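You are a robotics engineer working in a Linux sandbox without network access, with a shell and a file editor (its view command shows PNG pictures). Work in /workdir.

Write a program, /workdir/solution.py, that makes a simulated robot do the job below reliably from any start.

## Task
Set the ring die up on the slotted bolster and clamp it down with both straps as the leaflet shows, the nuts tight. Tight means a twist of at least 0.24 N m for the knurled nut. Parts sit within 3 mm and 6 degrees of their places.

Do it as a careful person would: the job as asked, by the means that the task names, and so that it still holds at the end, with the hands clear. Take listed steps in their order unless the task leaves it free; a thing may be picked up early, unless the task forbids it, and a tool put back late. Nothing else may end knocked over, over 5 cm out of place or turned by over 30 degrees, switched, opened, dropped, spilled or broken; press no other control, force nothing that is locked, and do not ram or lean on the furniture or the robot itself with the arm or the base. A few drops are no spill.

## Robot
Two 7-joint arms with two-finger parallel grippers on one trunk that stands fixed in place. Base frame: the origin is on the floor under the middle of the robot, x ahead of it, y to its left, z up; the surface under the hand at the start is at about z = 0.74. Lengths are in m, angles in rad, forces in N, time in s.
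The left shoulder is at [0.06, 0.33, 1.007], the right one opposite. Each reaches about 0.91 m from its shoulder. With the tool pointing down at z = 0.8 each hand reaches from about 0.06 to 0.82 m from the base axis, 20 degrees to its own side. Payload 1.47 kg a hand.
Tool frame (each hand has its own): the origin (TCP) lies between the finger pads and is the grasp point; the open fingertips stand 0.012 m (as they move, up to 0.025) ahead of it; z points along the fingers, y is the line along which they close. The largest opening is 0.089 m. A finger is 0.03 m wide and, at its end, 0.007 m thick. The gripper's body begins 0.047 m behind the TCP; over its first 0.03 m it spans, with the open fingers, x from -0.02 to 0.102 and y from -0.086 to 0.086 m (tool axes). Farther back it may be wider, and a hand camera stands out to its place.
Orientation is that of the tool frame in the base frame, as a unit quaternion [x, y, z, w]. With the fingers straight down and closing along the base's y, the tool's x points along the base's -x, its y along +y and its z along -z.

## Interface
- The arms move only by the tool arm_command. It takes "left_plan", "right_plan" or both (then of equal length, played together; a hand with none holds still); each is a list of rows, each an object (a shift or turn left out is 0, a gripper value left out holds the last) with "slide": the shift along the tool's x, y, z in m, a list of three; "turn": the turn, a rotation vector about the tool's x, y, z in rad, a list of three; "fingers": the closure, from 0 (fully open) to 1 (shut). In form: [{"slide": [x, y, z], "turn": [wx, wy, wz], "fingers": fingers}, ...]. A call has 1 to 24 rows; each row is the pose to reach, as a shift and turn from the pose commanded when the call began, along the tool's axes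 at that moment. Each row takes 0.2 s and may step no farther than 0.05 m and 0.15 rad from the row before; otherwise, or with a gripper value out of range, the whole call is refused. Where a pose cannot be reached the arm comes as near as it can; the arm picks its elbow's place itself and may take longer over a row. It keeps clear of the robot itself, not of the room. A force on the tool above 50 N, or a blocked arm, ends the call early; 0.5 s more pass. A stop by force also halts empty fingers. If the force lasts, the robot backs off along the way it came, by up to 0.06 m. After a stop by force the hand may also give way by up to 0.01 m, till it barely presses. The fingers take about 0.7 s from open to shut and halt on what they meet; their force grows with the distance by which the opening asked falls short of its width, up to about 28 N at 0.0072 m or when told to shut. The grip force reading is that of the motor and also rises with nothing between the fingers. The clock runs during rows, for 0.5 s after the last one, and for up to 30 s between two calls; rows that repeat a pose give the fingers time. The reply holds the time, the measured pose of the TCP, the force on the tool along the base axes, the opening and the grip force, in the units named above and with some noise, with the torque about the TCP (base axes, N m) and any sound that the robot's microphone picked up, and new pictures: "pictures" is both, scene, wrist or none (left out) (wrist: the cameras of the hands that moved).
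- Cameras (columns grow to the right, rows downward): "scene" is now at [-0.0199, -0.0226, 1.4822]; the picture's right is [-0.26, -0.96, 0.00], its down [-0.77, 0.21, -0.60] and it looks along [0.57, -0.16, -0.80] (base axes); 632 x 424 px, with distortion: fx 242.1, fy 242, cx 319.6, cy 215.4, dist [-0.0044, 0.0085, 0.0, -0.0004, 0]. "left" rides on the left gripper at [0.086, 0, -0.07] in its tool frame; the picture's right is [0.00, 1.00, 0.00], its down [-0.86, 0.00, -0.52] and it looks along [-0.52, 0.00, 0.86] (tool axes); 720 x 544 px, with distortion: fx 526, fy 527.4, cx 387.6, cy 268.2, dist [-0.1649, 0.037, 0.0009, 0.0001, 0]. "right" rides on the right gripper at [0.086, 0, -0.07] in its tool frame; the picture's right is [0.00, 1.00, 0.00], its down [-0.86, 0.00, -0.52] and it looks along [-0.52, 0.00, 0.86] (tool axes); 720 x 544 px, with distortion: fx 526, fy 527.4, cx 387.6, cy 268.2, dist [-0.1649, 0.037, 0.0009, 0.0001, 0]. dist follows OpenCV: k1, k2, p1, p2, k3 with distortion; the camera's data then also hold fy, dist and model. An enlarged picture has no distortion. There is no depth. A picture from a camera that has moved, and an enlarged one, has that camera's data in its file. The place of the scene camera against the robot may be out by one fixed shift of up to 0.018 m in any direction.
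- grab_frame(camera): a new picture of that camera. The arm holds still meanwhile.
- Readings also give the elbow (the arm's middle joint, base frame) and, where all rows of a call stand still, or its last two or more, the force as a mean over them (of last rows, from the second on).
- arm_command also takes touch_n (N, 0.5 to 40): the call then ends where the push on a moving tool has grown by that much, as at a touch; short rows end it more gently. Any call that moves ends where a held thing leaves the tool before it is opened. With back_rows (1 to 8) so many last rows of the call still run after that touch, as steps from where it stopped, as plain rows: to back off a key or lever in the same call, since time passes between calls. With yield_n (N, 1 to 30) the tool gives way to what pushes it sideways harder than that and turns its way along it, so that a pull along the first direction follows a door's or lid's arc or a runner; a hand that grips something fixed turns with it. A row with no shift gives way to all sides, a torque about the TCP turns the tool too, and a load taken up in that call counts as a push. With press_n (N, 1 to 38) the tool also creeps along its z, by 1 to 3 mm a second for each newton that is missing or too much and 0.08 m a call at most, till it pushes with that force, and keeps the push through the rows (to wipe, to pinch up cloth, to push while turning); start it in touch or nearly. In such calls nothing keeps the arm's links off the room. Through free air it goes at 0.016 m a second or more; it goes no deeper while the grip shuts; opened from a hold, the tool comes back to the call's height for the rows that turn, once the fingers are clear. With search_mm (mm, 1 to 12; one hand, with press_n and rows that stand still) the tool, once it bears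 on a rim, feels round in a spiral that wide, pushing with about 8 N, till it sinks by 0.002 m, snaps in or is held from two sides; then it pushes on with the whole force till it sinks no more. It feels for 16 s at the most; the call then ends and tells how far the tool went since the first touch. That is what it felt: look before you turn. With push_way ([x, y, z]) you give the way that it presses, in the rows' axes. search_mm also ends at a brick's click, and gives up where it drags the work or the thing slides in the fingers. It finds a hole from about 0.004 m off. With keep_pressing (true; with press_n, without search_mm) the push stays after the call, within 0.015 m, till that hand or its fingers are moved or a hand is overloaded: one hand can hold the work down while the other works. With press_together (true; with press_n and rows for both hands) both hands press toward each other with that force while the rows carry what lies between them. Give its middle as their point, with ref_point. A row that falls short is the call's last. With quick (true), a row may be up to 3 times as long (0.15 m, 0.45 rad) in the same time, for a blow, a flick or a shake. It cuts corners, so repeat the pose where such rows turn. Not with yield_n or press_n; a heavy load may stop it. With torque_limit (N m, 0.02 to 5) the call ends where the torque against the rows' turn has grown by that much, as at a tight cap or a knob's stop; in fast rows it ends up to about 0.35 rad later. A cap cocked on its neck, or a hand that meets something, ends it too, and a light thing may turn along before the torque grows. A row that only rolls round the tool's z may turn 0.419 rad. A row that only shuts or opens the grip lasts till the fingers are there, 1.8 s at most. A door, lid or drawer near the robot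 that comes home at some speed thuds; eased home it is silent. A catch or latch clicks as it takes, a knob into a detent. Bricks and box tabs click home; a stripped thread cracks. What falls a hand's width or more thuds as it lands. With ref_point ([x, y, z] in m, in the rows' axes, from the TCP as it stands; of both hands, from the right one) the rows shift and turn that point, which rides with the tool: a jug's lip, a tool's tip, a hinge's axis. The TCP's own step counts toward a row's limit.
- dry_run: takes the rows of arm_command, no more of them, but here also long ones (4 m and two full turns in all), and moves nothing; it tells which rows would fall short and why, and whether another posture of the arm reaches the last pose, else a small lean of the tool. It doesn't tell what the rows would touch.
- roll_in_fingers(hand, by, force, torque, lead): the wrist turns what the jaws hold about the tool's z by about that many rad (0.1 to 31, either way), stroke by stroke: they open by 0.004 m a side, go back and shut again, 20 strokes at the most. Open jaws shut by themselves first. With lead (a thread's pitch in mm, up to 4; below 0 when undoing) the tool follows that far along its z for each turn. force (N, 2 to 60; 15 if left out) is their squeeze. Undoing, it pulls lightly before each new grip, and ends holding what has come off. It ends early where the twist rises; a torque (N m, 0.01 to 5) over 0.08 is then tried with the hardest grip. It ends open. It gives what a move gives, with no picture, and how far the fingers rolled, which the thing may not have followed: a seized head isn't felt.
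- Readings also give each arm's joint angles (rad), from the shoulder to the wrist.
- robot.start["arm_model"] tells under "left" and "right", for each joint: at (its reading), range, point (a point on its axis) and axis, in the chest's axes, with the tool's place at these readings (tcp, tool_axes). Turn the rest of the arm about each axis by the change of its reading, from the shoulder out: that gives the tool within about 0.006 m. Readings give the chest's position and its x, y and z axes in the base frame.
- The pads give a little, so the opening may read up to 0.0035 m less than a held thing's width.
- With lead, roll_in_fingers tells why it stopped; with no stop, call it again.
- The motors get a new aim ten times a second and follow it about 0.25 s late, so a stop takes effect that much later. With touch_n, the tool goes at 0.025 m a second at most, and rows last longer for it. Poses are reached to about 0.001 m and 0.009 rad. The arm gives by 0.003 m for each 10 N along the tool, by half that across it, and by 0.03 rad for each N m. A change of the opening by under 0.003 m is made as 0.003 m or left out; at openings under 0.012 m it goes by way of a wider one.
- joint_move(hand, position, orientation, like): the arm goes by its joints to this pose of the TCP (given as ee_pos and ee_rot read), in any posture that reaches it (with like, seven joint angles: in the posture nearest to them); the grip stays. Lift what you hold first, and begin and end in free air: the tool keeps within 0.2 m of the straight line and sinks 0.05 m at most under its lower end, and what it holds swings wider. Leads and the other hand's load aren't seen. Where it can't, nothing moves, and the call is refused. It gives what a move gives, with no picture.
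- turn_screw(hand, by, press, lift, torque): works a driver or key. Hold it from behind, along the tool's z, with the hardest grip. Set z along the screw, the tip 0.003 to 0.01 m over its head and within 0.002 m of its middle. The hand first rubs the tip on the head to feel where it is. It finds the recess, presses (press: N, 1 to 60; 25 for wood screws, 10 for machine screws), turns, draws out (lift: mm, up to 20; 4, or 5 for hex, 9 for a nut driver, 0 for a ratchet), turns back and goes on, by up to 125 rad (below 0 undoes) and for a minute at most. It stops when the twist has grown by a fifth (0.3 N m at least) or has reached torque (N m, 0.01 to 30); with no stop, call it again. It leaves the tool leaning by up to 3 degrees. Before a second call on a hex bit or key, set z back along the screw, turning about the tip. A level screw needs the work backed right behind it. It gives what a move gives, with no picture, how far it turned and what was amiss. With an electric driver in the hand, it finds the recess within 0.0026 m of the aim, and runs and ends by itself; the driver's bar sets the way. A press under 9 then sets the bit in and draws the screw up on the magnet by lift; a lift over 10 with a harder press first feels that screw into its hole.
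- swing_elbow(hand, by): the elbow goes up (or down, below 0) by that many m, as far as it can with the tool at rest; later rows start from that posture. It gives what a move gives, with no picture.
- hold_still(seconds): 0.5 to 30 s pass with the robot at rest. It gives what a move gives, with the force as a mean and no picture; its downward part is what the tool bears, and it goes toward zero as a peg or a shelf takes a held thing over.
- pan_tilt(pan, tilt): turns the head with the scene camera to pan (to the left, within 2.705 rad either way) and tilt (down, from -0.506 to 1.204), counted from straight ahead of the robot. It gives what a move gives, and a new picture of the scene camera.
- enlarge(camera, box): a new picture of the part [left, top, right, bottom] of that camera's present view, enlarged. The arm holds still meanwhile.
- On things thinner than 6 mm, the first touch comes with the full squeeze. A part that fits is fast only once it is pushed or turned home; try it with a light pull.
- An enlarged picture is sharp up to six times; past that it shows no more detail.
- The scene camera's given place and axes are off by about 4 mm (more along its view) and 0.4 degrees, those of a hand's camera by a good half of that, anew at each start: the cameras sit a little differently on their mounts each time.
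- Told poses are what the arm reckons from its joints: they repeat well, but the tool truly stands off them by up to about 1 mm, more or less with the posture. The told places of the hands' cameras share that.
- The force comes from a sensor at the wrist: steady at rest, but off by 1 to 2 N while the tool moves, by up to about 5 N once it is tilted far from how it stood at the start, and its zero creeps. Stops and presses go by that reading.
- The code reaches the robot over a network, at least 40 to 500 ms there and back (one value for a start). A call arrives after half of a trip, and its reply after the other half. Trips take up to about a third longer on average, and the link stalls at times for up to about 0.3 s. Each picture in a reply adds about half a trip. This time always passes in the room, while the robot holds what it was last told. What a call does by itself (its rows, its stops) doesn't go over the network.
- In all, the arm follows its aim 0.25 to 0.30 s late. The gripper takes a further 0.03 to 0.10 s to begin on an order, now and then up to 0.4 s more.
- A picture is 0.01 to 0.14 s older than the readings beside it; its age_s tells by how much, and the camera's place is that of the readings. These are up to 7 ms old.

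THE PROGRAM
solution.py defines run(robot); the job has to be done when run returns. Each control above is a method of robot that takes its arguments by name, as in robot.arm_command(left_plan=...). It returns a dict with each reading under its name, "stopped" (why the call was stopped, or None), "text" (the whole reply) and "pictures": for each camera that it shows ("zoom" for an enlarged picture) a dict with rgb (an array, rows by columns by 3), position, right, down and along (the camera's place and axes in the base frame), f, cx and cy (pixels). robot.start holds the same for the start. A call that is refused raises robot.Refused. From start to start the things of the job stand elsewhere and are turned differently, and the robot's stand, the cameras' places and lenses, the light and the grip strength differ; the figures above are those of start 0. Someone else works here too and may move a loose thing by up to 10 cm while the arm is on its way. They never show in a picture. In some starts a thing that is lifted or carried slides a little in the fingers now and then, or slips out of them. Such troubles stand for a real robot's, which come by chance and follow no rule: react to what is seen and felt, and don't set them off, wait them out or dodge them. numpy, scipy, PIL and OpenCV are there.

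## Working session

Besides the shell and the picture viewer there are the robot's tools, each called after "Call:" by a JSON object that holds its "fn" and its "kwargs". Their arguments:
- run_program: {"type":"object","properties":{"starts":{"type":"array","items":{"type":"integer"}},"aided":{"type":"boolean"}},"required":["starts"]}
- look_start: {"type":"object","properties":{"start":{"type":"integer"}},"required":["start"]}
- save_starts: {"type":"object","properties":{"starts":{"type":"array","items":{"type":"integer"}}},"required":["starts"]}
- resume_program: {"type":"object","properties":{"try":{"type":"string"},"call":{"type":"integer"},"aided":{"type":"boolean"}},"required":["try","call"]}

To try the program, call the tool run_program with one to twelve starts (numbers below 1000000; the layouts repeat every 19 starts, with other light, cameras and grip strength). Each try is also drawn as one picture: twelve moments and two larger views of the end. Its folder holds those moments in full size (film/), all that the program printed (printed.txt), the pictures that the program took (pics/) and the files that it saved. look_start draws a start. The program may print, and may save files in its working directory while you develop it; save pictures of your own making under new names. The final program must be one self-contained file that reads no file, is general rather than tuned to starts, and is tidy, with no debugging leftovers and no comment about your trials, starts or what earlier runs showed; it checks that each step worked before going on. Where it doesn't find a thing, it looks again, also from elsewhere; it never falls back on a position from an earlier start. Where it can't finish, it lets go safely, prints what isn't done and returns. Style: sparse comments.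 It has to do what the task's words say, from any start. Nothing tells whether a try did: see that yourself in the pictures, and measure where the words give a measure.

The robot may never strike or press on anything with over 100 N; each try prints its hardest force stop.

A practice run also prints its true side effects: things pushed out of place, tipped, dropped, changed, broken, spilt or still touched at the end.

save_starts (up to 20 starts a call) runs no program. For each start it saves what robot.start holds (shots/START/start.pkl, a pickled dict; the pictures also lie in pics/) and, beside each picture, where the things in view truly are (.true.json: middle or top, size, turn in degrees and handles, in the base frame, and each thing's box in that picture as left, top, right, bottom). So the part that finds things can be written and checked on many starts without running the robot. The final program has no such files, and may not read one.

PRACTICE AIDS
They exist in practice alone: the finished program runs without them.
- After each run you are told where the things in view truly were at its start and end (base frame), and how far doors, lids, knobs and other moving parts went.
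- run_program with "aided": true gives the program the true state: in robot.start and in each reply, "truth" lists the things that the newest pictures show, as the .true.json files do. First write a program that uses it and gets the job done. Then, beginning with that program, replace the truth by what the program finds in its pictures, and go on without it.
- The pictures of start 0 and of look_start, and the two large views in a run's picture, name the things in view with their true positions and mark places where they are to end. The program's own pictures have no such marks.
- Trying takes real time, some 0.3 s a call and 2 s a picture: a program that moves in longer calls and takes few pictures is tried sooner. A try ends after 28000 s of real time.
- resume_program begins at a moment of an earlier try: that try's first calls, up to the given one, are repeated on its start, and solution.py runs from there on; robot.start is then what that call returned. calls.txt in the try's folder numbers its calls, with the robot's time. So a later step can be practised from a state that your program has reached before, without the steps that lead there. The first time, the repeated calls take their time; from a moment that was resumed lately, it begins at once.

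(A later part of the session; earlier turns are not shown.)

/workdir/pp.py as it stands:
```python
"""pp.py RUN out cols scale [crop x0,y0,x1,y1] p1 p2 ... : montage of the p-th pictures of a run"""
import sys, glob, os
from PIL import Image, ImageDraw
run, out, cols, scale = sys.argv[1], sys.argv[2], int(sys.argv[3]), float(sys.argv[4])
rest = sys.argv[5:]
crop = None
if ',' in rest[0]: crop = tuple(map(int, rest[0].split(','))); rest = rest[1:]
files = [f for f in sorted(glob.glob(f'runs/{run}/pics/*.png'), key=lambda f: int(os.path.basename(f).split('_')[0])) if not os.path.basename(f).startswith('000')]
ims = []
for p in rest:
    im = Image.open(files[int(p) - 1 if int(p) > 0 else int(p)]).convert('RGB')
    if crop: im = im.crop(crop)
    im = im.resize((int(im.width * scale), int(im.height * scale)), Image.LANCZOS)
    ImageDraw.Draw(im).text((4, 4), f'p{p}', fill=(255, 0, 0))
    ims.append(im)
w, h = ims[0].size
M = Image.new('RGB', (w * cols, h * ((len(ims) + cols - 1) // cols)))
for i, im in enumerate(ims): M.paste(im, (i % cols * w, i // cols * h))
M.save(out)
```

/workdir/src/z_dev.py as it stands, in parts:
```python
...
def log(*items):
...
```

```bash
cd /workdir && ls runs/ | tail -40; tail -30 runs/020_start11/log.txt; echo; tail -22 runs/020_start18/log.txt; echo; grep -n "TROUBLE" runs/0{18,20}_start*/log.txt | cut -c1-150
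```

```text
006_start7
006_start8
006_start9
007_start11
007_start12
007_start13
007_start14
007_start15
007_start16
007_start17
007_start18
008_start0
009_start1
010_start1
011_start1
012_start1
013_start1
014_start1
015_start1
016_start1
017_start1
018_start0
018_start3
018_start4
018_start5
019_start4
020_start10
020_start11
020_start12
020_start13
020_start14
020_start15
020_start18
020_start2
020_start6
020_start7
020_start8
020_start9
021_start4
022_start4
81 p24 hold heel room 6.00 gap 36.00 27.90 [-0.4  0.  31. ] seen [ 0.1 -0.8  0. ] [ 0.   0.  -0.2] 0.81
83 p25  carry [-0.  0.  0.] [-0.   0.  -0.5] 0.77 36.00
85 p25  down [ 0.3 -0.1  0. ] [-0.1  0.3] [0. 0.] [ 0.1 -0.3  0. ] 36.00
88 p26  sits heel [-0.6  0.4] 0.45 0.67
90 p27 see heel [-0.2 -0.3  0. ] 0.73
94 p28 hold heel room 6.00 gap 36.00 28.00 [-0.4 -0.  31.9] seen [ 1.  -0.8 -0. ] [-0.  -0.  -0.6] 0.81
96 p29  carry [-0.3 -0.1 -0. ] [-0.  -0.  -0.5] 0.77 36.00
98 p29  down [1.2 0.2 2.9] [0.2 1.2] [0. 0.] [ 0.2 -0.4  0.5] 36.00
99 p29  down [-0.6  0.5  3. ] [ 0.5 -0.6] [-0.6 -0.1] [ 0.1 -0.5  0.5] 36.00
100 p29  down [-0.5 -0.9 -0.1] [-0.9 -0.5] [-0.3 -0.3] [0.3 0.  0.8] 36.00
103 p30  sits heel [-1.  -0.4] 0.24 0.66
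105 p31 see strap [-0.   0.5  0. ] 0.92
109 p32 hold strap room 6.00 gap 30.00 28.30 [ 0.2 -0.  27.5] seen [0.4 0.3 0. ] [-0.  -0.  -0.1] 0.66
111 p33  carry [ 0.2  0.2 -0. ] [-0.  -0.  -0.7] 0.70 30.00
111 p33  guide [71.2  9.4  8. ] 0.49
114 p33  down [ 0.4 -0.1 -0.2] [-0.1  0.4] [0. 0.] [ 0.  -0.4 -1.9] 30.00
117 p34  sits strap [-0.6  1.2] 0.36 0.85
119 p35 see strap [0.5 0.3 0. ] 0.85
123 p36 hold strap room 6.00 gap 30.00 27.80 [-0.2 -0.  27.6] seen [-0.2  0.2  0. ] [-0.  0.  1.] 0.73
125 p37  carry [0.3 0.3 0. ] [-0.  -0.  -0.8] 0.67 30.00
125 p37  guide [-72.4   9.3   8. ] 0.50
128 p37  down [ 0.  -0.8  0.3] [-0.8  0. ] [0. 0.] [-0.1 -0.3 -1.8] 30.00
131 p38  sits strap [-0.   1.1] 0.05 0.79
133 p39 see washer [0.6 0.3 0. ] 0.93
137 p40 hold washer room 6.00 gap 25.50 28.20 [-0.6  0.  26.9] seen [ 0.2  0.3 -0. ] [-0. -0.  0.] 0.80
139 p41  carry [-0.2 -0.   0. ] [ 0. -0. -0.] 0.80 25.50
139 p41  guide [70.9 10.2  8. ] 0.89
141 p41  down [-0.1  0.5 -0.1] [ 0.3 -0.3] [0. 0.] [ 0.  -0.1  0.3] 25.50
144 p42  sits washer [-1.6  1.8] 0.00 0.93
144 p42 real time 487.83 cpu 16.96

19 p6 cal [ 588.6 -110.4  740.6] 0.84 [-0.5  0.6  2.8] [ 0.6  1.4 -0.5]
42 p17 see bolt [-0.2  0.8  0. ] 0.82
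46 p18 hold bolt room 6.00 gap 9.70 27.60 [-0.3  0.  70.2] seen [ 0.2  0.  -0. ] [0. 0. 6.] 0.77
47 p18 TROUBLE the right arm stopped in row 4 (right hand): the held thing left the tool; the commanded pose is now the measured one
47 p18 lost bolt [526.5  89.2 792.2]
59 p22 found bolt [557.4 181.6 752.4] -0.09 0.54
59 p22 relay bolt right 6.00
61 p23 see bolt [0.2 1.1 0. ] 0.76
65 p24 hold bolt room 6.00 gap 9.70 28.20 [22.6  0.  65.3] seen [-0.1  0.1  0. ] [-0.  -0.  14.4] 0.68
70 p25 put down [ 0.4 -0.  -0.7]
73 p26 see bolt [-0.4  0.3  0. ] 0.76
75 p27 see bolt [-0.3  0.3  0. ] 0.80
79 p28 hold bolt room 6.00 gap 9.70 28.30 [-0.1  0.1 69.9] seen [-0.3 -0.4  0. ] [ 0. -0. 14.] 0.75
81 p29  carry [0.4 0.4 0. ] [-0.  -0.  -5.7] 0.79 9.70
83 p29  down [ 0.9  0.5 -0.5] [0.5 0.9] [0. 0.] [-0.1  0.5 -0.3] 9.70
85 p29  slid [-0.8  0.7 -0.5] [-3.7 -0.5  1.6]
88 p30  sits bolt [-1.2  0.2] 0.60 0.85
88 p30 real time 292.37 cpu 30.55

runs/018_start0/log.txt:93:248 p66 TROUBLE the nut is not where it was
runs/018_start3/log.txt:27:75 p21 TROUBLE the die did not go in
runs/018_start3/log.txt:38:97 p26 TROUBLE the die did not go in
runs/018_start3/log.txt:56:133 p37 TROUBLE the heel is not where it was
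runs/018_start3/log.txt:77:188 p55 TROUBLE the washer is not where it was
runs/018_start3/log.txt:94:228 p69 TROUBLE the nut is not where it was
runs/018_start4/log.txt:27:75 p21 TROUBLE the die did not go in
runs/018_start4/log.txt:38:96 p26 TROUBLE the die did not go in
runs/018_start4/log.txt:85:199 p57 TROUBLE the nut is not where it was
runs/018_start5/log.txt:55:146 p43 TROUBLE the washer did not go in
runs/020_start10/log.txt:5:21 p7 TROUBLE the bolt is not where it was
runs/020_start10/log.txt:37:83 p20 TROUBLE the bolt did not go in
runs/020_start10/log.txt:71:144 p33 TROUBLE the die did not go in
runs/020_start10/log.txt:94:177 p38 TROUBLE the die did not go in
runs/020_start10/log.txt:119:210 p43 TROUBLE the die did not go in
runs/020_start10/log.txt:144:243 p48 TROUBLE the die did not go in
runs/020_start10/log.txt:169:299 p65 TROUBLE the strap has moved in the fingers
runs/020_start13/log.txt:39:87 p21 TROUBLE the die did not go in
runs/020_start13/log.txt:59:115 p26 TROUBLE the die did not go in
runs/020_start13/log.txt:105:221 p57 TROUBLE the nut is not between the fingers
runs/020_start14/log.txt:27:59 p13 TROUBLE the bolt did not go in
runs/020_start14/log.txt:61:120 p26 TROUBLE the die did not go in
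runs/020_start14/log.txt:85:155 p32 TROUBLE the die did not go in
runs/020_start14/log.txt:108:217 p50 TROUBLE the heel has moved in the fingers
runs/020_start18/log.txt:4:47 p18 TROUBLE the right arm stopped in row 4 (right hand): the held thing left the tool; the commanded pose is now the mea
runs/020_start2/log.txt:5:21 p7 TROUBLE the bolt is not where it was
runs/020_start2/log.txt:54:124 p32 TROUBLE the heel did not go in
runs/020_start2/log.txt:99:233 p64 TROUBLE the right arm stopped in row 9 (right hand): the held thing left the tool; the commanded pose is now the me
runs/020_start7/log.txt:39:87 p21 TROUBLE the die did not go in
runs/020_start8/log.txt:42:120 p35 TROUBLE the strap is not between the fingers
runs/020_start9/log.txt:11:36 p11 TROUBLE the bolt is not where it was
runs/020_start9/log.txt:43:117 p35 TROUBLE the heel is not held as planned
runs/020_start9/log.txt:48:125 p37 TROUBLE the heel is not where it was
runs/020_start9/log.txt:62:165 p49 TROUBLE the strap has moved in the fingers
runs/020_start9/log.txt:79:208 p61 TROUBLE the right arm stopped in row 8 (right hand): the held thing left the tool; the commanded pose is now the me
runs/020_start9/log.txt:114:287 p75 TROUBLE the nut is not where it was
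```

View /workdir/start0/pics/000_scene.png

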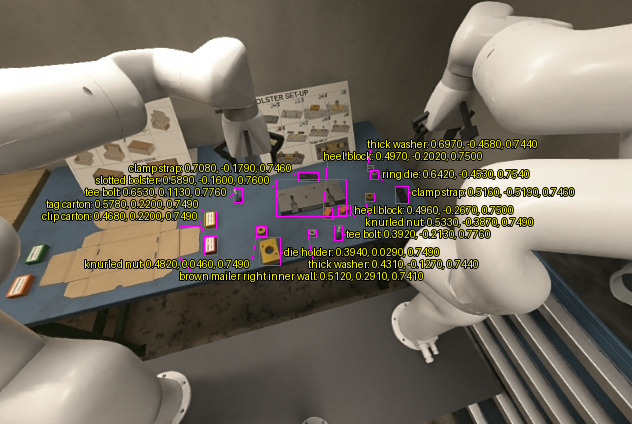

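```bash
cd /workdir && ls runs/020_start18 | head -30; echo; sed -n '44,50p' runs/020_start18/trace.txt | cut -c1-260; echo; grep -n -B2 -A1 "left the tool" runs/020_start2/trace.txt runs/020_start9/trace.txt | cut -c1-230; grep -A4 "left the tool" runs/020_start2/log.txt runs/020_start9/log.txt | cut -c1-140; for f in runs/020_start18/*.txt runs/020_start18/*.json; do echo $f; wc -c $f; done
```

```text
calls.txt
film
film.png
log.txt
pics
printed.txt
solution.py
state_19.pkl
state_88.pkl
trace.txt

44 p17 t=122 arm_command right {'touch_n': 6} pos=[521.5 167.8 810.7] rot=[ 0.779  0.627  0.    -0.001] F=[-0.3, 0.6, 0.0] M=[-0.08, -0.03, 0.0] gap=21.6 grip=0.1  []
45 p17 t=123 arm_command right {} pos=[521.6 167.8 810.8] rot=[ 0.779  0.627  0.001 -0.001] F=[-0.4, 0.5, -0.1] M=[-0.09, -0.06, 0.0] gap=9.7 grip=27.7  []
46 p18 t=124 arm_command right {'pictures': 'wrist'} pos=[521.5 167.8 810.8] rot=[ 0.779  0.627  0.001 -0.001] F=[-0.2, 0.6, 0.0] M=[-0.09, -0.03, 0.0] gap=9.7 grip=27.6  []
47 p18 t=125 arm_command right {} pos=[526.6  89.2 862.4] rot=[ 0.757  0.654  0.001 -0.002] F=[0.0, 0.6, -0.2] M=[-0.09, -0.01, -0.01] gap=0.0 grip=22.9 stopped in row 4 (right hand): the held thing left the tool; the commanded pose is now the measured one []
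48 p18 t=127 arm_command right {} pos=[526.2  89.5 862.2] rot=[ 0.756  0.654  0.001 -0.002] F=[0.0, 0.7, -0.6] M=[-0.1, -0.01, -0.01] gap=30.0 grip=0.1  []
49 p18 t=128 arm_command right {} pos=[526.6  89.3 932.7] rot=[ 0.756  0.654  0.001 -0.002] F=[-0.2, 0.8, -0.1] M=[-0.11, -0.03, -0.01] gap=30.0 grip=0.1  []
50 p19 t=129 arm_command right {'pictures': 'wrist'} pos=[526.7  89.1 932.3] rot=[ 0.756  0.654  0.001 -0.002] F=[-0.3, 0.8, -0.2] M=[-0.12, -0.05, -0.01] gap=30.0 grip=0.0  []

runs/020_start2/trace.txt-231-231 p63 t=537 arm_command right {} pos=[448.1 186.9 768.9] rot=[0.92  0.392 0.    0.   ] F=[0.0, -0.3, 0.5] M=[0.02, 0.0, -0.01] gap=34.0 grip=27.9  []
runs/020_start2/trace.txt-232-232 p64 t=538 arm_command right {'pictures': 'wrist'} pos=[448.1 186.9 768.9] rot=[0.92  0.392 0.    0.   ] F=[0.0, -0.3, 0.4] M=[0.03, -0.02, 0.0] gap=34.0 grip=27.7  []
runs/020_start2/trace.txt:233:233 p64 t=541 arm_command right {} pos=[503.8  12.6 859.3] rot=[ 0.996  0.084  0.002 -0.002] F=[-0.1, -0.1, 0.4] M=[0.02, -0.02, -0.01] gap=0.0 grip=22.4 stopped in row 9 (right hand): the held thing 
runs/020_start2/trace.txt-234-234 p64 t=542 arm_command right {} pos=[504.   12.9 859.8] rot=[ 0.996  0.084  0.003 -0.001] F=[-0.1, -0.1, 0.5] M=[0.03, -0.03, -0.01] gap=30.0 grip=0.1  []
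--
runs/020_start9/trace.txt-206-206 p60 t=471 arm_command right {} pos=[ 426.9 -347.9  766.2] rot=[0.835 0.55  0.001 0.   ] F=[0.0, 0.3, 0.8] M=[-0.07, -0.03, 0.0] gap=24.8 grip=27.7  []
runs/020_start9/trace.txt-207-207 p61 t=472 arm_command right {'pictures': 'wrist'} pos=[ 426.9 -347.9  766.2] rot=[0.835 0.55  0.001 0.   ] F=[0.1, 0.4, 0.5] M=[-0.08, -0.01, 0.0] gap=24.8 grip=27.4  []
runs/020_start9/trace.txt:208:208 p61 t=475 arm_command right {} pos=[ 547.4 -245.   867.9] rot=[ 0.855  0.518 -0.002  0.   ] F=[0.6, 0.2, 0.2] M=[-0.04, 0.06, -0.01] gap=0.0 grip=22.3 stopped in row 8 (right hand): the held thing
runs/020_start9/trace.txt-209-209 p61 t=476 arm_command right {} pos=[ 547.3 -245.   868.1] rot=[ 0.855  0.518 -0.001  0.   ] F=[-0.1, 0.4, 0.1] M=[-0.06, -0.03, -0.01] gap=30.1 grip=0.0  []
runs/020_start2/log.txt:233 p64 TROUBLE the right arm stopped in row 9 (right hand): the held thing left the tool; the commanded pose is now
runs/020_start2/log.txt-233 p64 lost nut [503.6  12.7 830.6]
runs/020_start2/log.txt-236 p65 found nut [484.1  75.9 740.2] 1.00 0.88
runs/020_start2/log.txt-238 p66 see nut [-0.1 -0.2  0. ] 0.92
runs/020_start2/log.txt-242 p67 hold nut room 6.00 gap 32.80 27.90 [ 0.2  0.  28.6] seen [0.5 0.1 0. ] [ 0.  0. -0.] 0.84
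--
runs/020_start9/log.txt:208 p61 TROUBLE the right arm stopped in row 8 (right hand): the held thing left the tool; the commanded pose is now
runs/020_start9/log.txt-208 p61 lost washer [ 547.6 -244.5  841.9]
runs/020_start9/log.txt-211 p62 found washer [ 502.3 -298.   740.2] 1.00 0.89
runs/020_start9/log.txt-213 p63 see washer [-0.3 -0.3  0. ] 0.89
runs/020_start9/log.txt-217 p64 hold washer room 6.00 gap 23.90 28.40 [ 0.4 -0.  26.1] seen [0.1 0.  0. ] [ 0. -0. -0.] 0.83
runs/020_start18/calls.txt
1972 runs/020_start18/calls.txt
runs/020_start18/log.txt
1048 runs/020_start18/log.txt
runs/020_start18/printed.txt
35 runs/020_start18/printed.txt
runs/020_start18/trace.txt
15052 runs/020_start18/trace.txt
runs/020_start18/*.jsonwc: 'runs/020_start18/*.json': No such file or directory
```

```bash
cd /workdir && grep -h " carry" runs/018_start*/log.txt runs/020_start*/log.txt | python3 -c "
import sys,re,numpy as np
R=[]
for l in sys.stdin:
    v=[float(x) for x in re.findall(r'-?\d+\.\d*',l.split('carry')[1])]
    R.append(v)
R=np.array(R); print(len(R)); 
print('std',R[:,:6].std(0)); 
for r in R:
    if abs(r[0])>0.6 or abs(r[1])>0.7 or abs(r[5])>20 or r[6]<0.55: print(r)
"; grep -B12 "bolt did not go in" runs/020_start14/log.txt | cut -c1-130 | head -24
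```

```text
198
std [0.41197914 0.31644387 0.         0.         0.         8.86893779]
[-0.9 -0.6  0.   0.  -0.  -1.9  0.8 30.1]
[ 0.8  -0.   -0.   -0.    0.   -0.3   0.73 30.1 ]
[-0.7   0.6   0.    0.    0.    0.    0.73 25.9 ]
[ 0.7  -0.4   0.    0.    0.    0.1   0.75 33.7 ]
[-0.7   0.1  -0.    0.   -0.    0.    0.64 29.7 ]
[-0.3  -0.9   0.   -0.   -0.    0.    0.74 24.  ]
[  0.4    0.1    0.    -0.     0.   -82.3    0.78   9.7 ]
[-1.    0.1  -0.   -0.   -0.    0.    0.69 29.9 ]
[ 1.2  -0.2  -0.   -0.    0.   -0.6   0.33 29.9 ]
[ 1.   0.6  0.  -0.   0.   7.4  0.8  9.6]
[ 1.    0.5  -0.    0.   -0.   -0.6   0.69 30.  ]
[-1.  -0.   0.   0.  -0.   0.1  0.7 30. ]
[-0.1  -0.8   0.    0.   -0.   -0.6   0.77 36.  ]
[ 0.5   0.2  -0.    0.   -0.   -0.4   0.43 29.9 ]
[-0.2  -0.8  -0.    0.   -0.    0.    0.79 24.1 ]
[ 0.8   0.1   0.   -0.    0.    0.3   0.68 33.8 ]
[ 0.3  -0.6   0.   -0.   -0.   89.6   0.76  9.5 ]
[ 0.9  -0.9   0.    0.    0.    0.3   0.65 36.  ]
[ 0.2  -0.9  -0.   -0.   -0.   -0.4   0.74 36.  ]
[ 1.1   0.2   0.    0.    0.   -0.7   0.72 35.9 ]
[ 1.1   0.1   0.   -0.   -0.    0.5   0.67 36.  ]
[-0.4 -1.1  0.  -0.  -0.   0.1  0.8 36. ]
[-0.7  -0.2   0.   -0.   -0.    0.9   0.77 30.  ]
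[ 0.8   0.5   0.    0.   -0.   -0.4   0.71 36.  ]
[ 0.8  -0.2   0.   -0.    0.    0.5   0.71 29.9 ]
[ 0.8  -0.    0.    0.    0.   -0.2   0.74 33.7 ]
[ 0.7   0.5   0.    0.    0.   -0.2   0.71 33.7 ]
[ 1.    0.    0.   -0.    0.    1.9   0.88 56.  ]
[-0.7  -0.5   0.    0.    0.    0.    0.63 29.2 ]
[-0.7  -0.5   0.    0.    0.   -0.2   0.81 36.  ]
[ 1.3  -0.4   0.   -0.   -0.   -0.6   0.44 30.1 ]
48 p13  down [-0.4 -0.4 19.5] [-0.3 -0.3] [-0.2 -0.2] [-0.2 -0.3  0.4] 9.50
49 p13  down [-0.2 -0.3 19.5] [-0.2 -0.1] [-0.3  0.2] [-0.1 -0.3  0.2] 9.50
50 p13  down [-0.7  1.3 20.5] [ 1.4 -0.6] [-0.4  0.5] [ 0.  -0.1  0. ] 9.50
51 p13  down [-0.5 -0.2 19.8] [-0.1 -0.4] [-0.3  0. ] [-0.3 -0.1  0.4] 9.50
52 p13  down [ 1.   0.1 19.6] [0.2 1.1] [ 0.6 -0.3] [-0.1  0.   0.2] 9.50
53 p13  down [ 0.5 -0.4 19.6] [-0.3  0.6] [ 0.3 -0.5] [0.2 0.2 0.1] 9.50
54 p13  down [-0.6 -0.5 19.6] [-0.4 -0.5] [-0.6  0.2] [ 0.  -0.3 -0.2] 9.50
55 p13  down [-0.7  0.9 20.4] [ 1.  -0.6] [-0.5  0.7] [ 0.  -0.2  0.2] 9.50
56 p13  down [-0.4  0.3 19.6] [ 0.4 -0.3] [-0.3  0.4] [-0.1 -0.3 -0.2] 9.50
57 p13  down [ 0.9  1.1 20.2] [1.2 1. ] [0.6 0.9] [-0.1 -0.2 -0.1] 9.50
58 p13  down [-1.4 -0.1 19.5] [ 0.  -1.3] [-1.1  0.1] [-0.3 -0.4  0.1] 9.50
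59 p13  down [ 0.2  0.2 19.6] [0.3 0.3] [0.1 0.9] [-0.3 -0.6 -0.2] 9.50
59 p13 TROUBLE the bolt did not go in
```

```bash
cd /workdir && python3 pp.py 020_start18 dbg/a.png 2 0.8 19 20 21 22 && cat /tmp/t1.py | head -40; ls runs/019_start4/pics | head -30; cat runs/020_start18/calls.txt | sed -n '1,5p'
```

```text
from devlib import *
job=state('018_start4',71); b=job.bench; holder=b.all('holder')[0]
tiles=[]
fs=picfiles('019_start4')
for name,v in [('sight',runview('018_start4',21))]+[('close%d'%k,runview('019_start4',k,job,fs[20+k])) for k in (1,2)]:
    hold=inverse(hand_pose((0,0,0.0449),0)); hold[0,3]=-0.3*MM
    die,s1,_=fit(v,SHAPES['die'],v.tool@hold,(3*MM,3*MM,0,0,0,0),2*MM,axes=v.tool)
    h,s2,sh=fit(v,holder.shape,holder.pose,(2*MM,2*MM,0,0,0,0.02),2*MM,[(SHAPES['die'],die)])
    print(name,'tool',np.round(v.tool[:3,3]*1e3,1),'die-tool',np.round((die-v.tool)[:2,3]*1e3,2),s1,'holder',np.round(h[:3,3]*1e3,2),s2,sh,'=> tool goal',np.round((h-die+v.tool)[:2,3]*1e3,2))
    im=cv2.resize(v.rgb,None,fx=2,fy=2,interpolation=cv2.INTER_CUBIC); draw(im,v,SHAPES['die'],die,k=2); draw(im,v,holder.shape,h,(255,0,0),2,[(SHAPES['die'],die)])
    tiles.append(im[300:1000,450:1100])
cv2.imwrite('dbg/a.png',np.hstack(tiles[:2])[...,::-1])
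094_right.json
094_right.png
097_right.json
097_right.png
099_right.json
099_right.png
101_right.json
101_right.png
103_right.json
103_right.png
105_right.json
105_right.png
108_right.json
108_right.png
110_right.json
110_right.png
112_right.json
112_right.png
114_right.json
114_right.png
1 2.5 s joint_move
2 4.8 s joint_move
3 5.7 s arm_command
4 8.2 s arm_command
5 9.0 s arm_command
```

View /workdir/dbg/a.png

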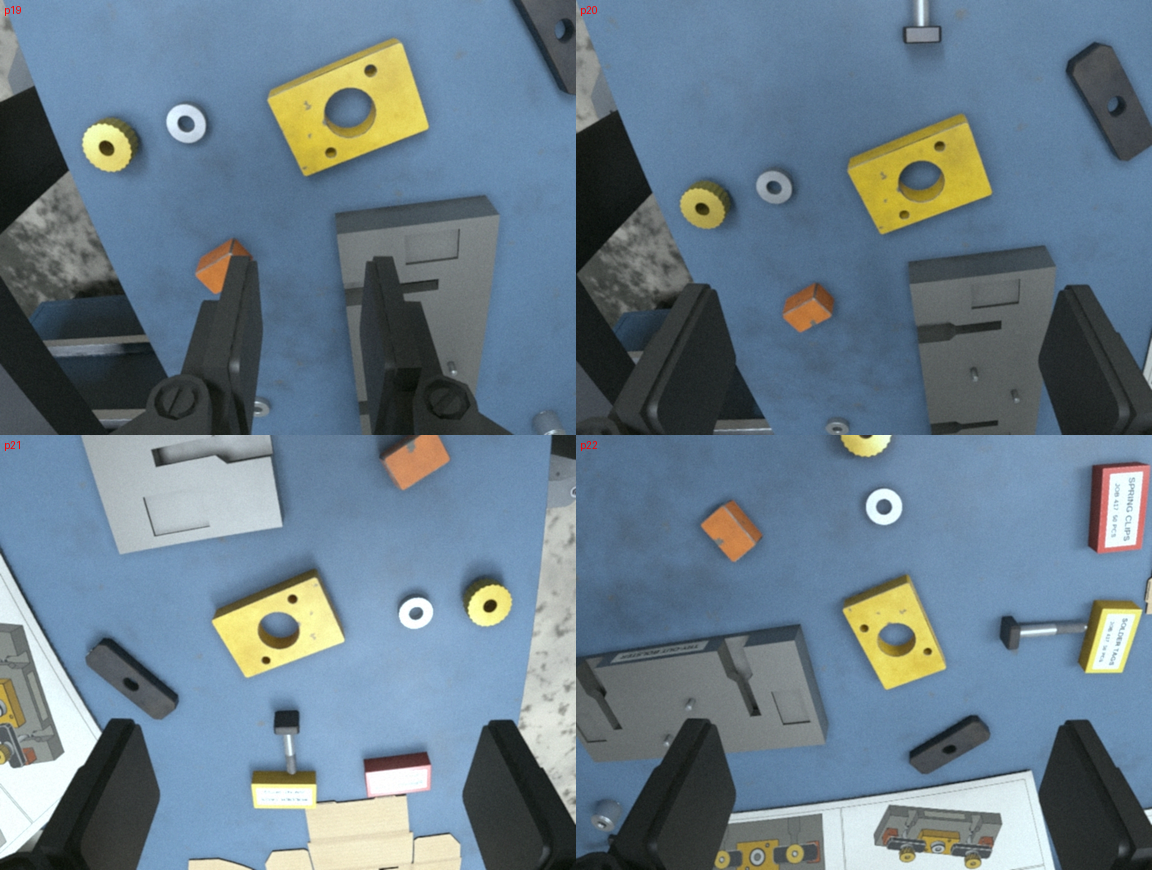

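```bash
cd /workdir && sed -n '/^_RESUME = .\/work/,$p' runs/022_start4/solution.py; cut -c1-150 runs/022_start4/log.txt | tail -32
```

```text
57 p0 probe 1.50 0 3.70 [2.  0.5 1.5] [-1.  -0.1  2.9]
62 p0 probe -0.70 -1.50 2.10 [-0.5 -0.4  0.5] [-0.5  0.3  2.3]
67 p0 probe -0.70 -0.70 2.10 [ 0.2 -0.6  0.3] [-0.5 -0.1  2.2]
76 p0 probe -0.70 0.70 5.30 [-0.1  1.1  4.3] [ 0.   0.1 -0.8]
83 p0 probe -0.70 1.50 3.70 [0.1 2.1 1.2] [-0.9 -0.4  3.2]
90 p0 probe -0.70 2.20 3.70 [-0.4  3.3  1.5] [-1.1 -0.5  3.1]
92 p1 ([0.548, -0.208, 0.803], 1)
93 p1 start 0.30 0 [0.8 0.5 1.6] [-0.1 -0.2  1.9]
94 p1  twist [0.2 0.6 2.4] [-0.2 -0.1  0.5]
95 p1  twist [0.  0.7 3.8] [-2.5  0.2 -0.8]
96 p1  twist [0.1 0.5 3.7] [-0.5  0.5 -0.5]
97 p1  twist [0.1 0.6 5.2] [-2.6  0.7 -0.9]
98 p2 ([0.549, -0.21, 0.795], 1)
100 p2 start 1.00 -0.50 [1.3 0.3 1.8] [ 0.1 -0.1  0.1]
101 p2  twist [1.  0.2 2.2] [-0.4  0.7  0.6]
102 p2  twist [0.1 0.4 3.8] [-3.3  0.3 -0.7]
103 p2  twist [0.6 0.4 4. ] [-1.7  0.8 -0.3]
104 p2  twist [0.9 0.9 4.7] [-2.9  0.9 -0.8]
105 p3 ([0.549, -0.21, 0.796], 1)
107 p3 start -2 0 [-1.9  0.5  0.4] [-1.3 -0.1  4.5]
108 p3  twist [-1.3  0.5  1.5] [-0.4 -0.7  3.3]
109 p3  twist [-1.2  0.9  1.5] [1.4 1.5 4.5]
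110 p3  twist [-1.1  0.5  2.1] [ 0.8 -0.5  4.6]
111 p3  twist [-0.8  1.8  1.8] [1.5 1.3 4.1]
112 p4 ([0.546, -0.211, 0.799], 15)
114 p4 start -0.70 2 [-0.2  2.5  2. ] [-0.2  0.2  0.3]
115 p4  twist [-0.7  3.   2.3] [-0.1 -0.1  0.4]
116 p4  twist [-0.2  2.5  2.9] [1.3 0.5 0.9]
117 p4  twist [0.  2.1 2.7] [ 2.  -1.1  2.6]
118 p4  twist [0.2 3.  3.5] [0.9 0.8 3. ]
119 p5 ([0.547, -0.209, 0.798], 11)
120 p5 real time 208.11 cpu 0.98
```

```bash
cd /workdir && cat > /tmp/reg.py <<'E'
import glob,re,numpy as np
num=lambda s:[float(x) for x in re.findall(r'-?\d+\.\d*',s)]
D={}
for f in sorted(glob.glob('runs/018_start*/log.txt')+glob.glob('runs/020_start*/log.txt')):
    cur=None
    for l in open(f):
        w=l.split()
        if len(w)<3: continue
        if w[2]=='hold':
            cur=dict(kind=w[3],seen=np.array(num(l.split('seen')[1])[:2]),downs=[])
        elif w[2]=='carry' and cur: cur['carry']=np.array(num(l.split('carry')[1])[:2])
        elif w[2]=='down' and cur: cur['downs'].append(num(l.split('down')[1]))
        elif w[2]=='sits' and cur and cur['downs']:
            D.setdefault(cur['kind'],[]).append((*cur['seen'],*cur['carry'],*cur['downs'][-1][3:5],len(cur['downs']),*cur['downs'][0][3:5]))
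np.set_printoptions(precision=2,suppress=True)
for k,v in D.items():
    v=np.array(v); s=v[:,:2]+v[:,2:4]
    print(k,len(v),'first try',np.mean(v[:,6]==1).round(2),'mean seen',v[:,:2].mean(0),'sd',v[:,:2].std(0),'carry',v[:,2:4].mean(0),v[:,2:4].std(0),'final',v[:,4:6].mean(0),v[:,4:6].std(0))
    for a in (0,1):
        A=np.c_[v[:,a],v[:,2+a],np.ones(len(v))]; c=np.linalg.lstsq(A,v[:,4+a],rcond=None)[0]
        print('    axis',a,'coef',c,'res',(v[:,4+a]-A@c).std().round(2))
E
python3 /tmp/reg.py; export OMP_NUM_THREADS=1 OPENBLAS_NUM_THREADS=1; PYTHONPATH=$PYTHONPATH:. python3 /tmp/t1.py
```

```text
bolt 31 first try 1.0 mean seen [-0.02 -0.06] sd [0.18 0.24] carry [0.08 0.14] [0.28 0.23] final [-0.07  0.17] [0.26 0.3 ]
    axis 0 coef [ 0.26  0.18 -0.08] res 0.26
    axis 1 coef [0.32 0.22 0.16] res 0.29
holder 15 first try 1.0 mean seen [0.1  0.11] sd [0.27 0.36] carry [ 0.1  -0.01] [0.37 0.15] final [ 0.06 -0.02] [0.17 0.22]
    axis 0 coef [-0.07 -0.3   0.1 ] res 0.13
    axis 1 coef [-0.17 -0.02 -0.  ] res 0.21
die 15 first try 0.93 mean seen [-0.02  0.07] sd [0.22 0.31] carry [-0.35 -0.11] [0.21 0.2 ] final [0.27 0.07] [0.3 0.4]
    axis 0 coef [-0.17 -0.15  0.22] res 0.29
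    axis 1 coef [-0.5  -0.24  0.07] res 0.36
heel 30 first try 0.87 mean seen [ 0.16 -0.13] sd [0.34 0.78] carry [ 0.   -0.04] [0.38 0.42] final [0.07 0.08] [0.36 0.41]
    axis 0 coef [-0.61 -0.13  0.17] res 0.31
    axis 1 coef [-0.02 -0.07  0.07] res 0.41
strap 30 first try 1.0 mean seen [0.17 0.08] sd [0.42 0.32] carry [0.09 0.04] [0.45 0.28] final [-0.16  0.06] [0.34 0.35]
    axis 0 coef [ 0.05 -0.14 -0.15] res 0.34
    axis 1 coef [-0.19  0.09  0.07] res 0.34
washer 29 first try 1.0 mean seen [0.21 0.08] sd [0.32 0.33] carry [-0.15  0.02] [0.32 0.37] final [0.04 0.05] [0.38 0.29]
    axis 0 coef [-0.63 -0.14  0.15] res 0.34
    axis 1 coef [-0.09  0.05  0.06] res 0.29
nut 27 first try 1.0 mean seen [0.48 0.02] sd [0.39 0.29] carry [0.23 0.05] [0.35 0.29] final [-0.04  2.4 ] [0.26 3.74]
    axis 0 coef [-0.01  0.1  -0.06] res 0.26
    axis 1 coef [-1.43 -7.65  2.79] res 3.1Traceback (most recent call last):
  File "/tmp/t1.py", line 5, in <module>
    for name,v in [('sight',runview('018_start4',21))]+[('close%d'%k,runview('019_start4',k,job,fs[20+k])) for k in (1,2)]:
                                                                                                ~~^^^^^^
IndexError: list index out of range
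```

```bash
cd /workdir && tail -42 solution.py | cut -c1-170; grep -h "stroke" runs/018_start*/log.txt runs/020_start*/log.txt | awk '$7==0 || $7=="False"' | awk '{print $4,$5,$6,$8}' | tr '\n' ';'
```

```text
def run(robot):
    t = _time.time()
    r = _Robot(robot)
    try:
        if _RESUME:
            job, tag, calls = _load(_RESUME, r)
            _calls[:] = calls
            _experiment(job, tag) if '_experiment' in globals() else job.finish(tag)
        else:
            _run(r)
    except Exception:
        log('CRASH', _tb.format_exc())
        print(_tb.format_exc()[-400:])
    log('real time', _time.time() - t, 'cpu', _time.process_time())
def _run(robot):
    arm = Arm(robot, 'right')
    def tr():
        arm.play([arm.aim], pictures='wrist')
        o = [o for o in arm.reply['truth'] if o['name'] == 'ring die'][0]
        return str((o['centre'], o['tilt']))
    top = arm.aim.copy()
    rim = 0.8316
    def at(dx, dy, d): return shifted(top, (dx * MM, dy * MM, rim - d * MM - top[2, 3]))
    def state(): return np.array([*(arm.tool - top)[:2, 3], rim - arm.tool[2, 3]]) * 1e3
    for dx, dy in [(-2.5, 0), (-2, 0), (-1.5, 0), (-1, 0), (-0.5, 0), (0, 0), (0.5, 0), (1, 0), (1.5, 0), (-0.7, -1.5), (-0.7, -0.7), (-0.7, 0.7), (-0.7, 1.5), (-0.7, 2.2
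        arm.play([at(dx, dy, -4)] * 2 + [at(dx, dy, -2), at(dx, dy, -1)])
        for d in (0.5, 1.3, 2.1, 2.9, 3.7, 4.5, 5.3):
            arm.play([at(dx, dy, d)] * 2)
            if arm.reading('force')[2] > 0.6: break
        log('probe', dx, dy, d, state(), arm.reading('force'))
        arm.play([raised(arm.aim, 3 * MM), raised(arm.aim, 6 * MM)])
    log(tr())
    for dx, dy in [(0.3, 0), (1.0, -0.5), (-2, 0), (-0.7, 2)]:
        arm.play([at(dx, dy, -4)] * 2 + [at(dx, dy, -2), at(dx, dy, -1), at(dx, dy, 1), at(dx, dy, 2), at(dx, dy, 3)])
        log('start', dx, dy, state(), arm.reading('force'))
        for k, a in enumerate((0.4, -0.4, 0.4, 0)):
            start = arm.aim
            end = at(dx, dy, 3.5 + 0.5 * k) @ level((0, 0, 0), a)
            arm.play(arm.route(start, end, 0.03) + [end] * 2)
            log(' twist', state(), arm.reading('force'))
        log(tr())
        arm.play([raised(arm.aim, 3 * MM), raised(arm.aim, 6 * MM), raised(arm.aim, 9 * MM)])
38.77 38.12 True 0.39;38.47 37.28 True 0.37;38.64 35.61 True 0.32;38.61 37.30 True 0.31;39.31 35.61 True 0.22;38.75 38.98 True 0.22;38.21 36.44 True 0.03;38.67 37.28 True 0.31;2.18 37.28 False 0.02;33.86 37.28 True -0.04;38.37 37.28 True 0.32;38.89 37.70 True 0.33;38.25 36.86 True 0.24;38.92 37.70 True 0.30;38.52 38.12 True 0.28;38.62 37.28 True 0.31;38.42 37.70 True 0.24;38.53 37.29 True 0.06;38.15 36.86 True 0.35;38.26 36.44 True 0.05;0.91 35.60 False 0.01;38.38 37.70 True 0.24;38.28 36.86 True 0.26;38.18 36.87 True 0.32;38.30 36.45 True 0.09;38.23 38.12 True 0.07;38.38 36.86 True 0.27;38.71 38.54 True 0.25;38.15 36.03 True 0.32;
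```

```bash
cd /workdir && grep -h " again" runs/018_start*/log.txt runs/020_start*/log.txt | cut -d' ' -f5-5 | tr '\n' ' '; echo; grep -h -m2 " again" runs/020_start6/log.txt | cut -c1-200; grep -h -B3 -A12 "stroke 2.18" runs/0{18,20}_start*/log.txt | cut -c1-120; grep -h -B3 -A2 "stroke 0.91" runs/0{18,20}_start*/log.txt | cut -c1-120; grep -h "sits" runs/018_start*/log.txt runs/020_start*/log.txt | python3 -c "
import sys,re,numpy as np
D={}
for l in sys.stdin:
    w=l.split(); D.setdefault(w[3],[]).append([float(x) for x in re.findall(r'-?\d+\.\d*',l.split('sits')[1])])
np.set_printoptions(precision=2,suppress=True)
for k,v in D.items():
    v=np.array(v); print(k,len(v),'mean',v.mean(0),'sd',v.std(0),'max',abs(v).max(0),'min support',v[:,3].min())
"
```

```text
0.04 0.15 0.14 0.16 0.17 0.25 0.05 0.23 -0.04 0.40 0.27 0.24 0.19 0.09 0.18 0.21 0.06 0.35 0.06 0.09 0.20 0.18 0.04 0.05 0.23 0.28 0.19 
219 p54  again 0.09 stopped in row 4 (right hand): the torque grew by the amount asked; the commanded pose is now the measured one
271 p58  again 0.20 stopped in row 5 (right hand): the torque grew by the amount asked; the commanded pose is now the measured one
382 p90  carry [ 0.2  0.3 -0. ] [ 0.  -0.   0.4] 0.71 33.10
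382 p90  guide [72.1  9.5  8. ] 0.78
384 p90  down [-0.1 -0.   8.2] [-0.1 -0.1] [0. 0.] [-0.5  0.6  0.5] 33.10
385 p90  stroke 2.18 37.28 False False 0.02 [-0.3  0.7  0.1] 33.10
390 p90  stroke 5.83 37.28 True True -0.03 [-2.2  1.1  0.2] 33.10
395 p90  stroke 9.48 37.28 True True -0.03 [-3.3  0.7  1. ] 32.90
400 p90  stroke 13.13 37.28 True True -0.04 [-1.8  2.  -0.1] 32.90
405 p90  stroke 16.78 37.28 True True -0.03 [-2.6  0.7  0.6] 33.10
410 p90  stroke 20.44 37.28 True True -0.03 [-2.7  1.   0.4] 33.10
415 p90  stroke 24.08 37.28 True True -0.01 [-2.1  1.7  0.5] 33.10
420 p90  stroke 27.74 37.28 True True -0.04 [-2.5  1.9  0.2] 33.10
425 p90  stroke 31.38 37.28 True True -0.03 [-2.1  1.4  0.4] 32.90
429 p90  stroke 33.86 37.28 True False -0.04 [-3.1 -1.   1.7] 33.10
430 p90  again -0.04 None
433 p91  sits nut [-0.1 -0.2] 0.00 0.86
435 p92 see nut [-0.4 -1.2  0. ] 0.93
296 p72  carry [0.1 0.1 0. ] [ 0.  -0.  -0.1] 0.73 32.80
296 p72  guide [-71.   9.   8.] 0.63
298 p72  down [0.1 0.6 7.8] [ 0.6 -0.2] [0. 0.] [-0.3 -0.2  0.7] 32.80
299 p72  stroke 0.91 35.60 False False 0.01 [-0.9  1.3  0.8] 32.80
304 p72  stroke 4.38 35.60 True True -0.03 [-1.4  1.3  0.5] 33.50
309 p72  stroke 7.85 35.60 True True -0.03 [-2.8  0.   0.3] 34.00
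bolt 31 mean [-0.61  0.42  0.88  0.84] sd [0.36 0.25 0.88 0.04] max [1.2  0.8  3.31 0.9 ] min support 0.75
holder 15 mean [-0.08  0.26  0.26  0.82] sd [0.37 0.19 0.2  0.04] max [0.8  0.6  0.58 0.94] min support 0.78
die 15 mean [-0.43  0.54  0.    0.78] sd [0.4  0.48 0.   0.03] max [1.2  1.3  0.   0.84] min support 0.73
heel 30 mean [-0.64  0.16  0.59  0.68] sd [0.53 0.33 0.41 0.07] max [1.3  1.   1.46 0.8 ] min support 0.6
strap 30 mean [-0.24  0.75  0.23  0.81] sd [0.63 0.41 0.15 0.04] max [2.   1.4  0.59 0.88] min support 0.71
washer 29 mean [-0.83  0.57  0.    0.9 ] sd [0.51 0.53 0.   0.03] max [1.7  1.8  0.   0.97] min support 0.83
nut 27 mean [-0.1  -0.07  0.    0.85] sd [0.3  0.48 0.   0.02] max [0.9  1.2  0.   0.91] min support 0.8
```

```bash
cd /workdir && f=$(grep -l "stroke 2.18" runs/0{18,20}_start*/log.txt); echo $f; d=$(dirname $f); sed -n '384,387p;426,431p' $d/trace.txt | cut -c1-330; f=$(grep -l "stroke 0.91" runs/0{18,20}_start*/log.txt); echo $f; d=$(dirname $f); sed -n '298,300p' $d/trace.txt | cut -c1-330; grep -h "torque_limit': 0.37" runs/020_start6/trace.txt | tail -3 | cut -c1-300
```

```text
runs/020_start10/log.txt
384 p90 t=871 arm_command right {'touch_n': 4.5} pos=[ 498.6 -182.8  842.7] rot=[ 0.71   0.705 -0.006  0.001] F=[-0.5, 0.6, 0.5] M=[-0.11, -0.03, 0.01] gap=33.1 grip=27.8 stopped in row 9 (right hand): the force on the tool changed by as much as was asked; the commanded pose now lies on the row's line, as far along as the tool g
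385 p90 t=874 arm_command right {'torque_limit': 0.185} pos=[ 498.4 -183.2  842.2] rot=[ 0.954 -0.3    0.001 -0.002] F=[-0.3, 0.7, 0.1] M=[-0.1, -0.01, -0.01] gap=33.1 grip=28.0 stopped in row 8 (right hand): the torque grew by the amount asked; the commanded pose is now the measured one []
386 p90 t=875 arm_command right {} pos=[ 498.4 -183.1  842.2] rot=[ 0.953 -0.301  0.    -0.001] F=[-0.1, 0.4, 0.3] M=[-0.07, -0.01, 0.01] gap=45.5 grip=0.1  []
387 p90 t=877 arm_command right {} pos=[ 498.8 -182.5  842.2] rot=[ 0.709  0.705 -0.001  0.001] F=[0.1, 0.4, 0.4] M=[-0.07, 0.02, 0.01] gap=45.5 grip=0.1  []
426 p90 t=985 arm_command right {} pos=[ 499.1 -183.   835.7] rot=[-0.508  0.862 -0.001 -0.003] F=[0.4, 0.3, 0.4] M=[-0.06, 0.06, 0.0] gap=45.3 grip=0.0  []
427 p90 t=988 arm_command right {} pos=[ 499.3 -182.8  835.3] rot=[ 0.708  0.706 -0.001  0.001] F=[0.2, 0.3, 0.4] M=[-0.06, 0.03, -0.01] gap=45.3 grip=0.0  []
428 p90 t=990 arm_command right {} pos=[ 499.  -182.8  835.3] rot=[ 0.708  0.706 -0.001  0.001] F=[0.0, 0.8, 0.0] M=[-0.12, 0.07, 0.0] gap=33.1 grip=27.6  []
429 p90 t=995 arm_command right {'torque_limit': 0.37} pos=[ 498.8 -183.   834.7] rot=[ 0.899 -0.438 -0.004  0.004] F=[-3.1, -1.0, 1.7] M=[-0.2, 0.26, 0.04] gap=33.1 grip=28.1  []
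430 p90 t=998 arm_command right {'torque_limit': 0.37} pos=[ 498.6 -182.9  834.7] rot=[ 0.851 -0.525 -0.003  0.004] F=[-3.4, -0.5, 1.3] M=[-0.2, 0.25, 0.04] gap=33.1 grip=28.1  []
431 p90 t=1000 arm_command right {} pos=[ 499.  -182.7  835.1] rot=[ 0.851 -0.525  0.001  0.   ] F=[0.0, 0.5, 0.1] M=[-0.08, 0.01, 0.0] gap=43.2 grip=0.0  []
runs/020_start2/log.txt
298 p72 t=691 arm_command right {'touch_n': 4.5} pos=[598.6 -38.1 842.5] rot=[ 0.867  0.498  0.    -0.001] F=[-0.3, -0.2, 0.7] M=[0.03, 0.02, -0.02] gap=32.8 grip=28.1 stopped in row 11 (right hand): the force on the tool changed by as much as was asked; the commanded pose now lies on the row's line, as far along as the tool got
299 p72 t=693 arm_command right {'torque_limit': 0.185} pos=[598.2 -38.4 842.3] rot=[ 0.997  0.073  0.001 -0.003] F=[-0.9, 1.3, 0.8] M=[0.1, 0.04, -0.03] gap=32.8 grip=27.9 stopped in row 4 (right hand): the torque grew by the amount asked; the commanded pose is now the measured one []
300 p72 t=694 arm_command right {} pos=[598.3 -38.3 842.3] rot=[0.997 0.073 0.002 0.002] F=[-0.1, -0.3, 0.7] M=[0.05, -0.01, -0.01] gap=44.5 grip=0.1  []
266 p58 t=623 arm_command right {'torque_limit': 0.37} pos=[ 597.6 -137.3  834.6] rot=[-0.518  0.855  0.003  0.   ] F=[1.0, 2.1, -0.3] M=[0.08, -0.07, 0.05] gap=34.0 grip=24.0  []
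270 p58 t=631 arm_command right {'torque_limit': 0.37} pos=[ 597.  -138.2  834.3] rot=[ 0.926  0.377  0.    -0.001] F=[-0.6, 0.1, -0.1] M=[-0.04, -0.03, -0.28] gap=32.8 grip=24.2 stopped in row 9 (right hand): the torque grew by the amount asked; the commanded pose is now the measured one []
271 p58 t=633 arm_command right {'torque_limit': 0.37} pos=[ 597.3 -137.9  834.3] rot=[ 0.93   0.366  0.    -0.001] F=[0.9, 0.1, -0.1] M=[0.05, -0.04, -0.22] gap=32.8 grip=23.9 stopped in row 5 (right hand): the torque grew by the amount asked; the commanded pose is now the measured one []
```

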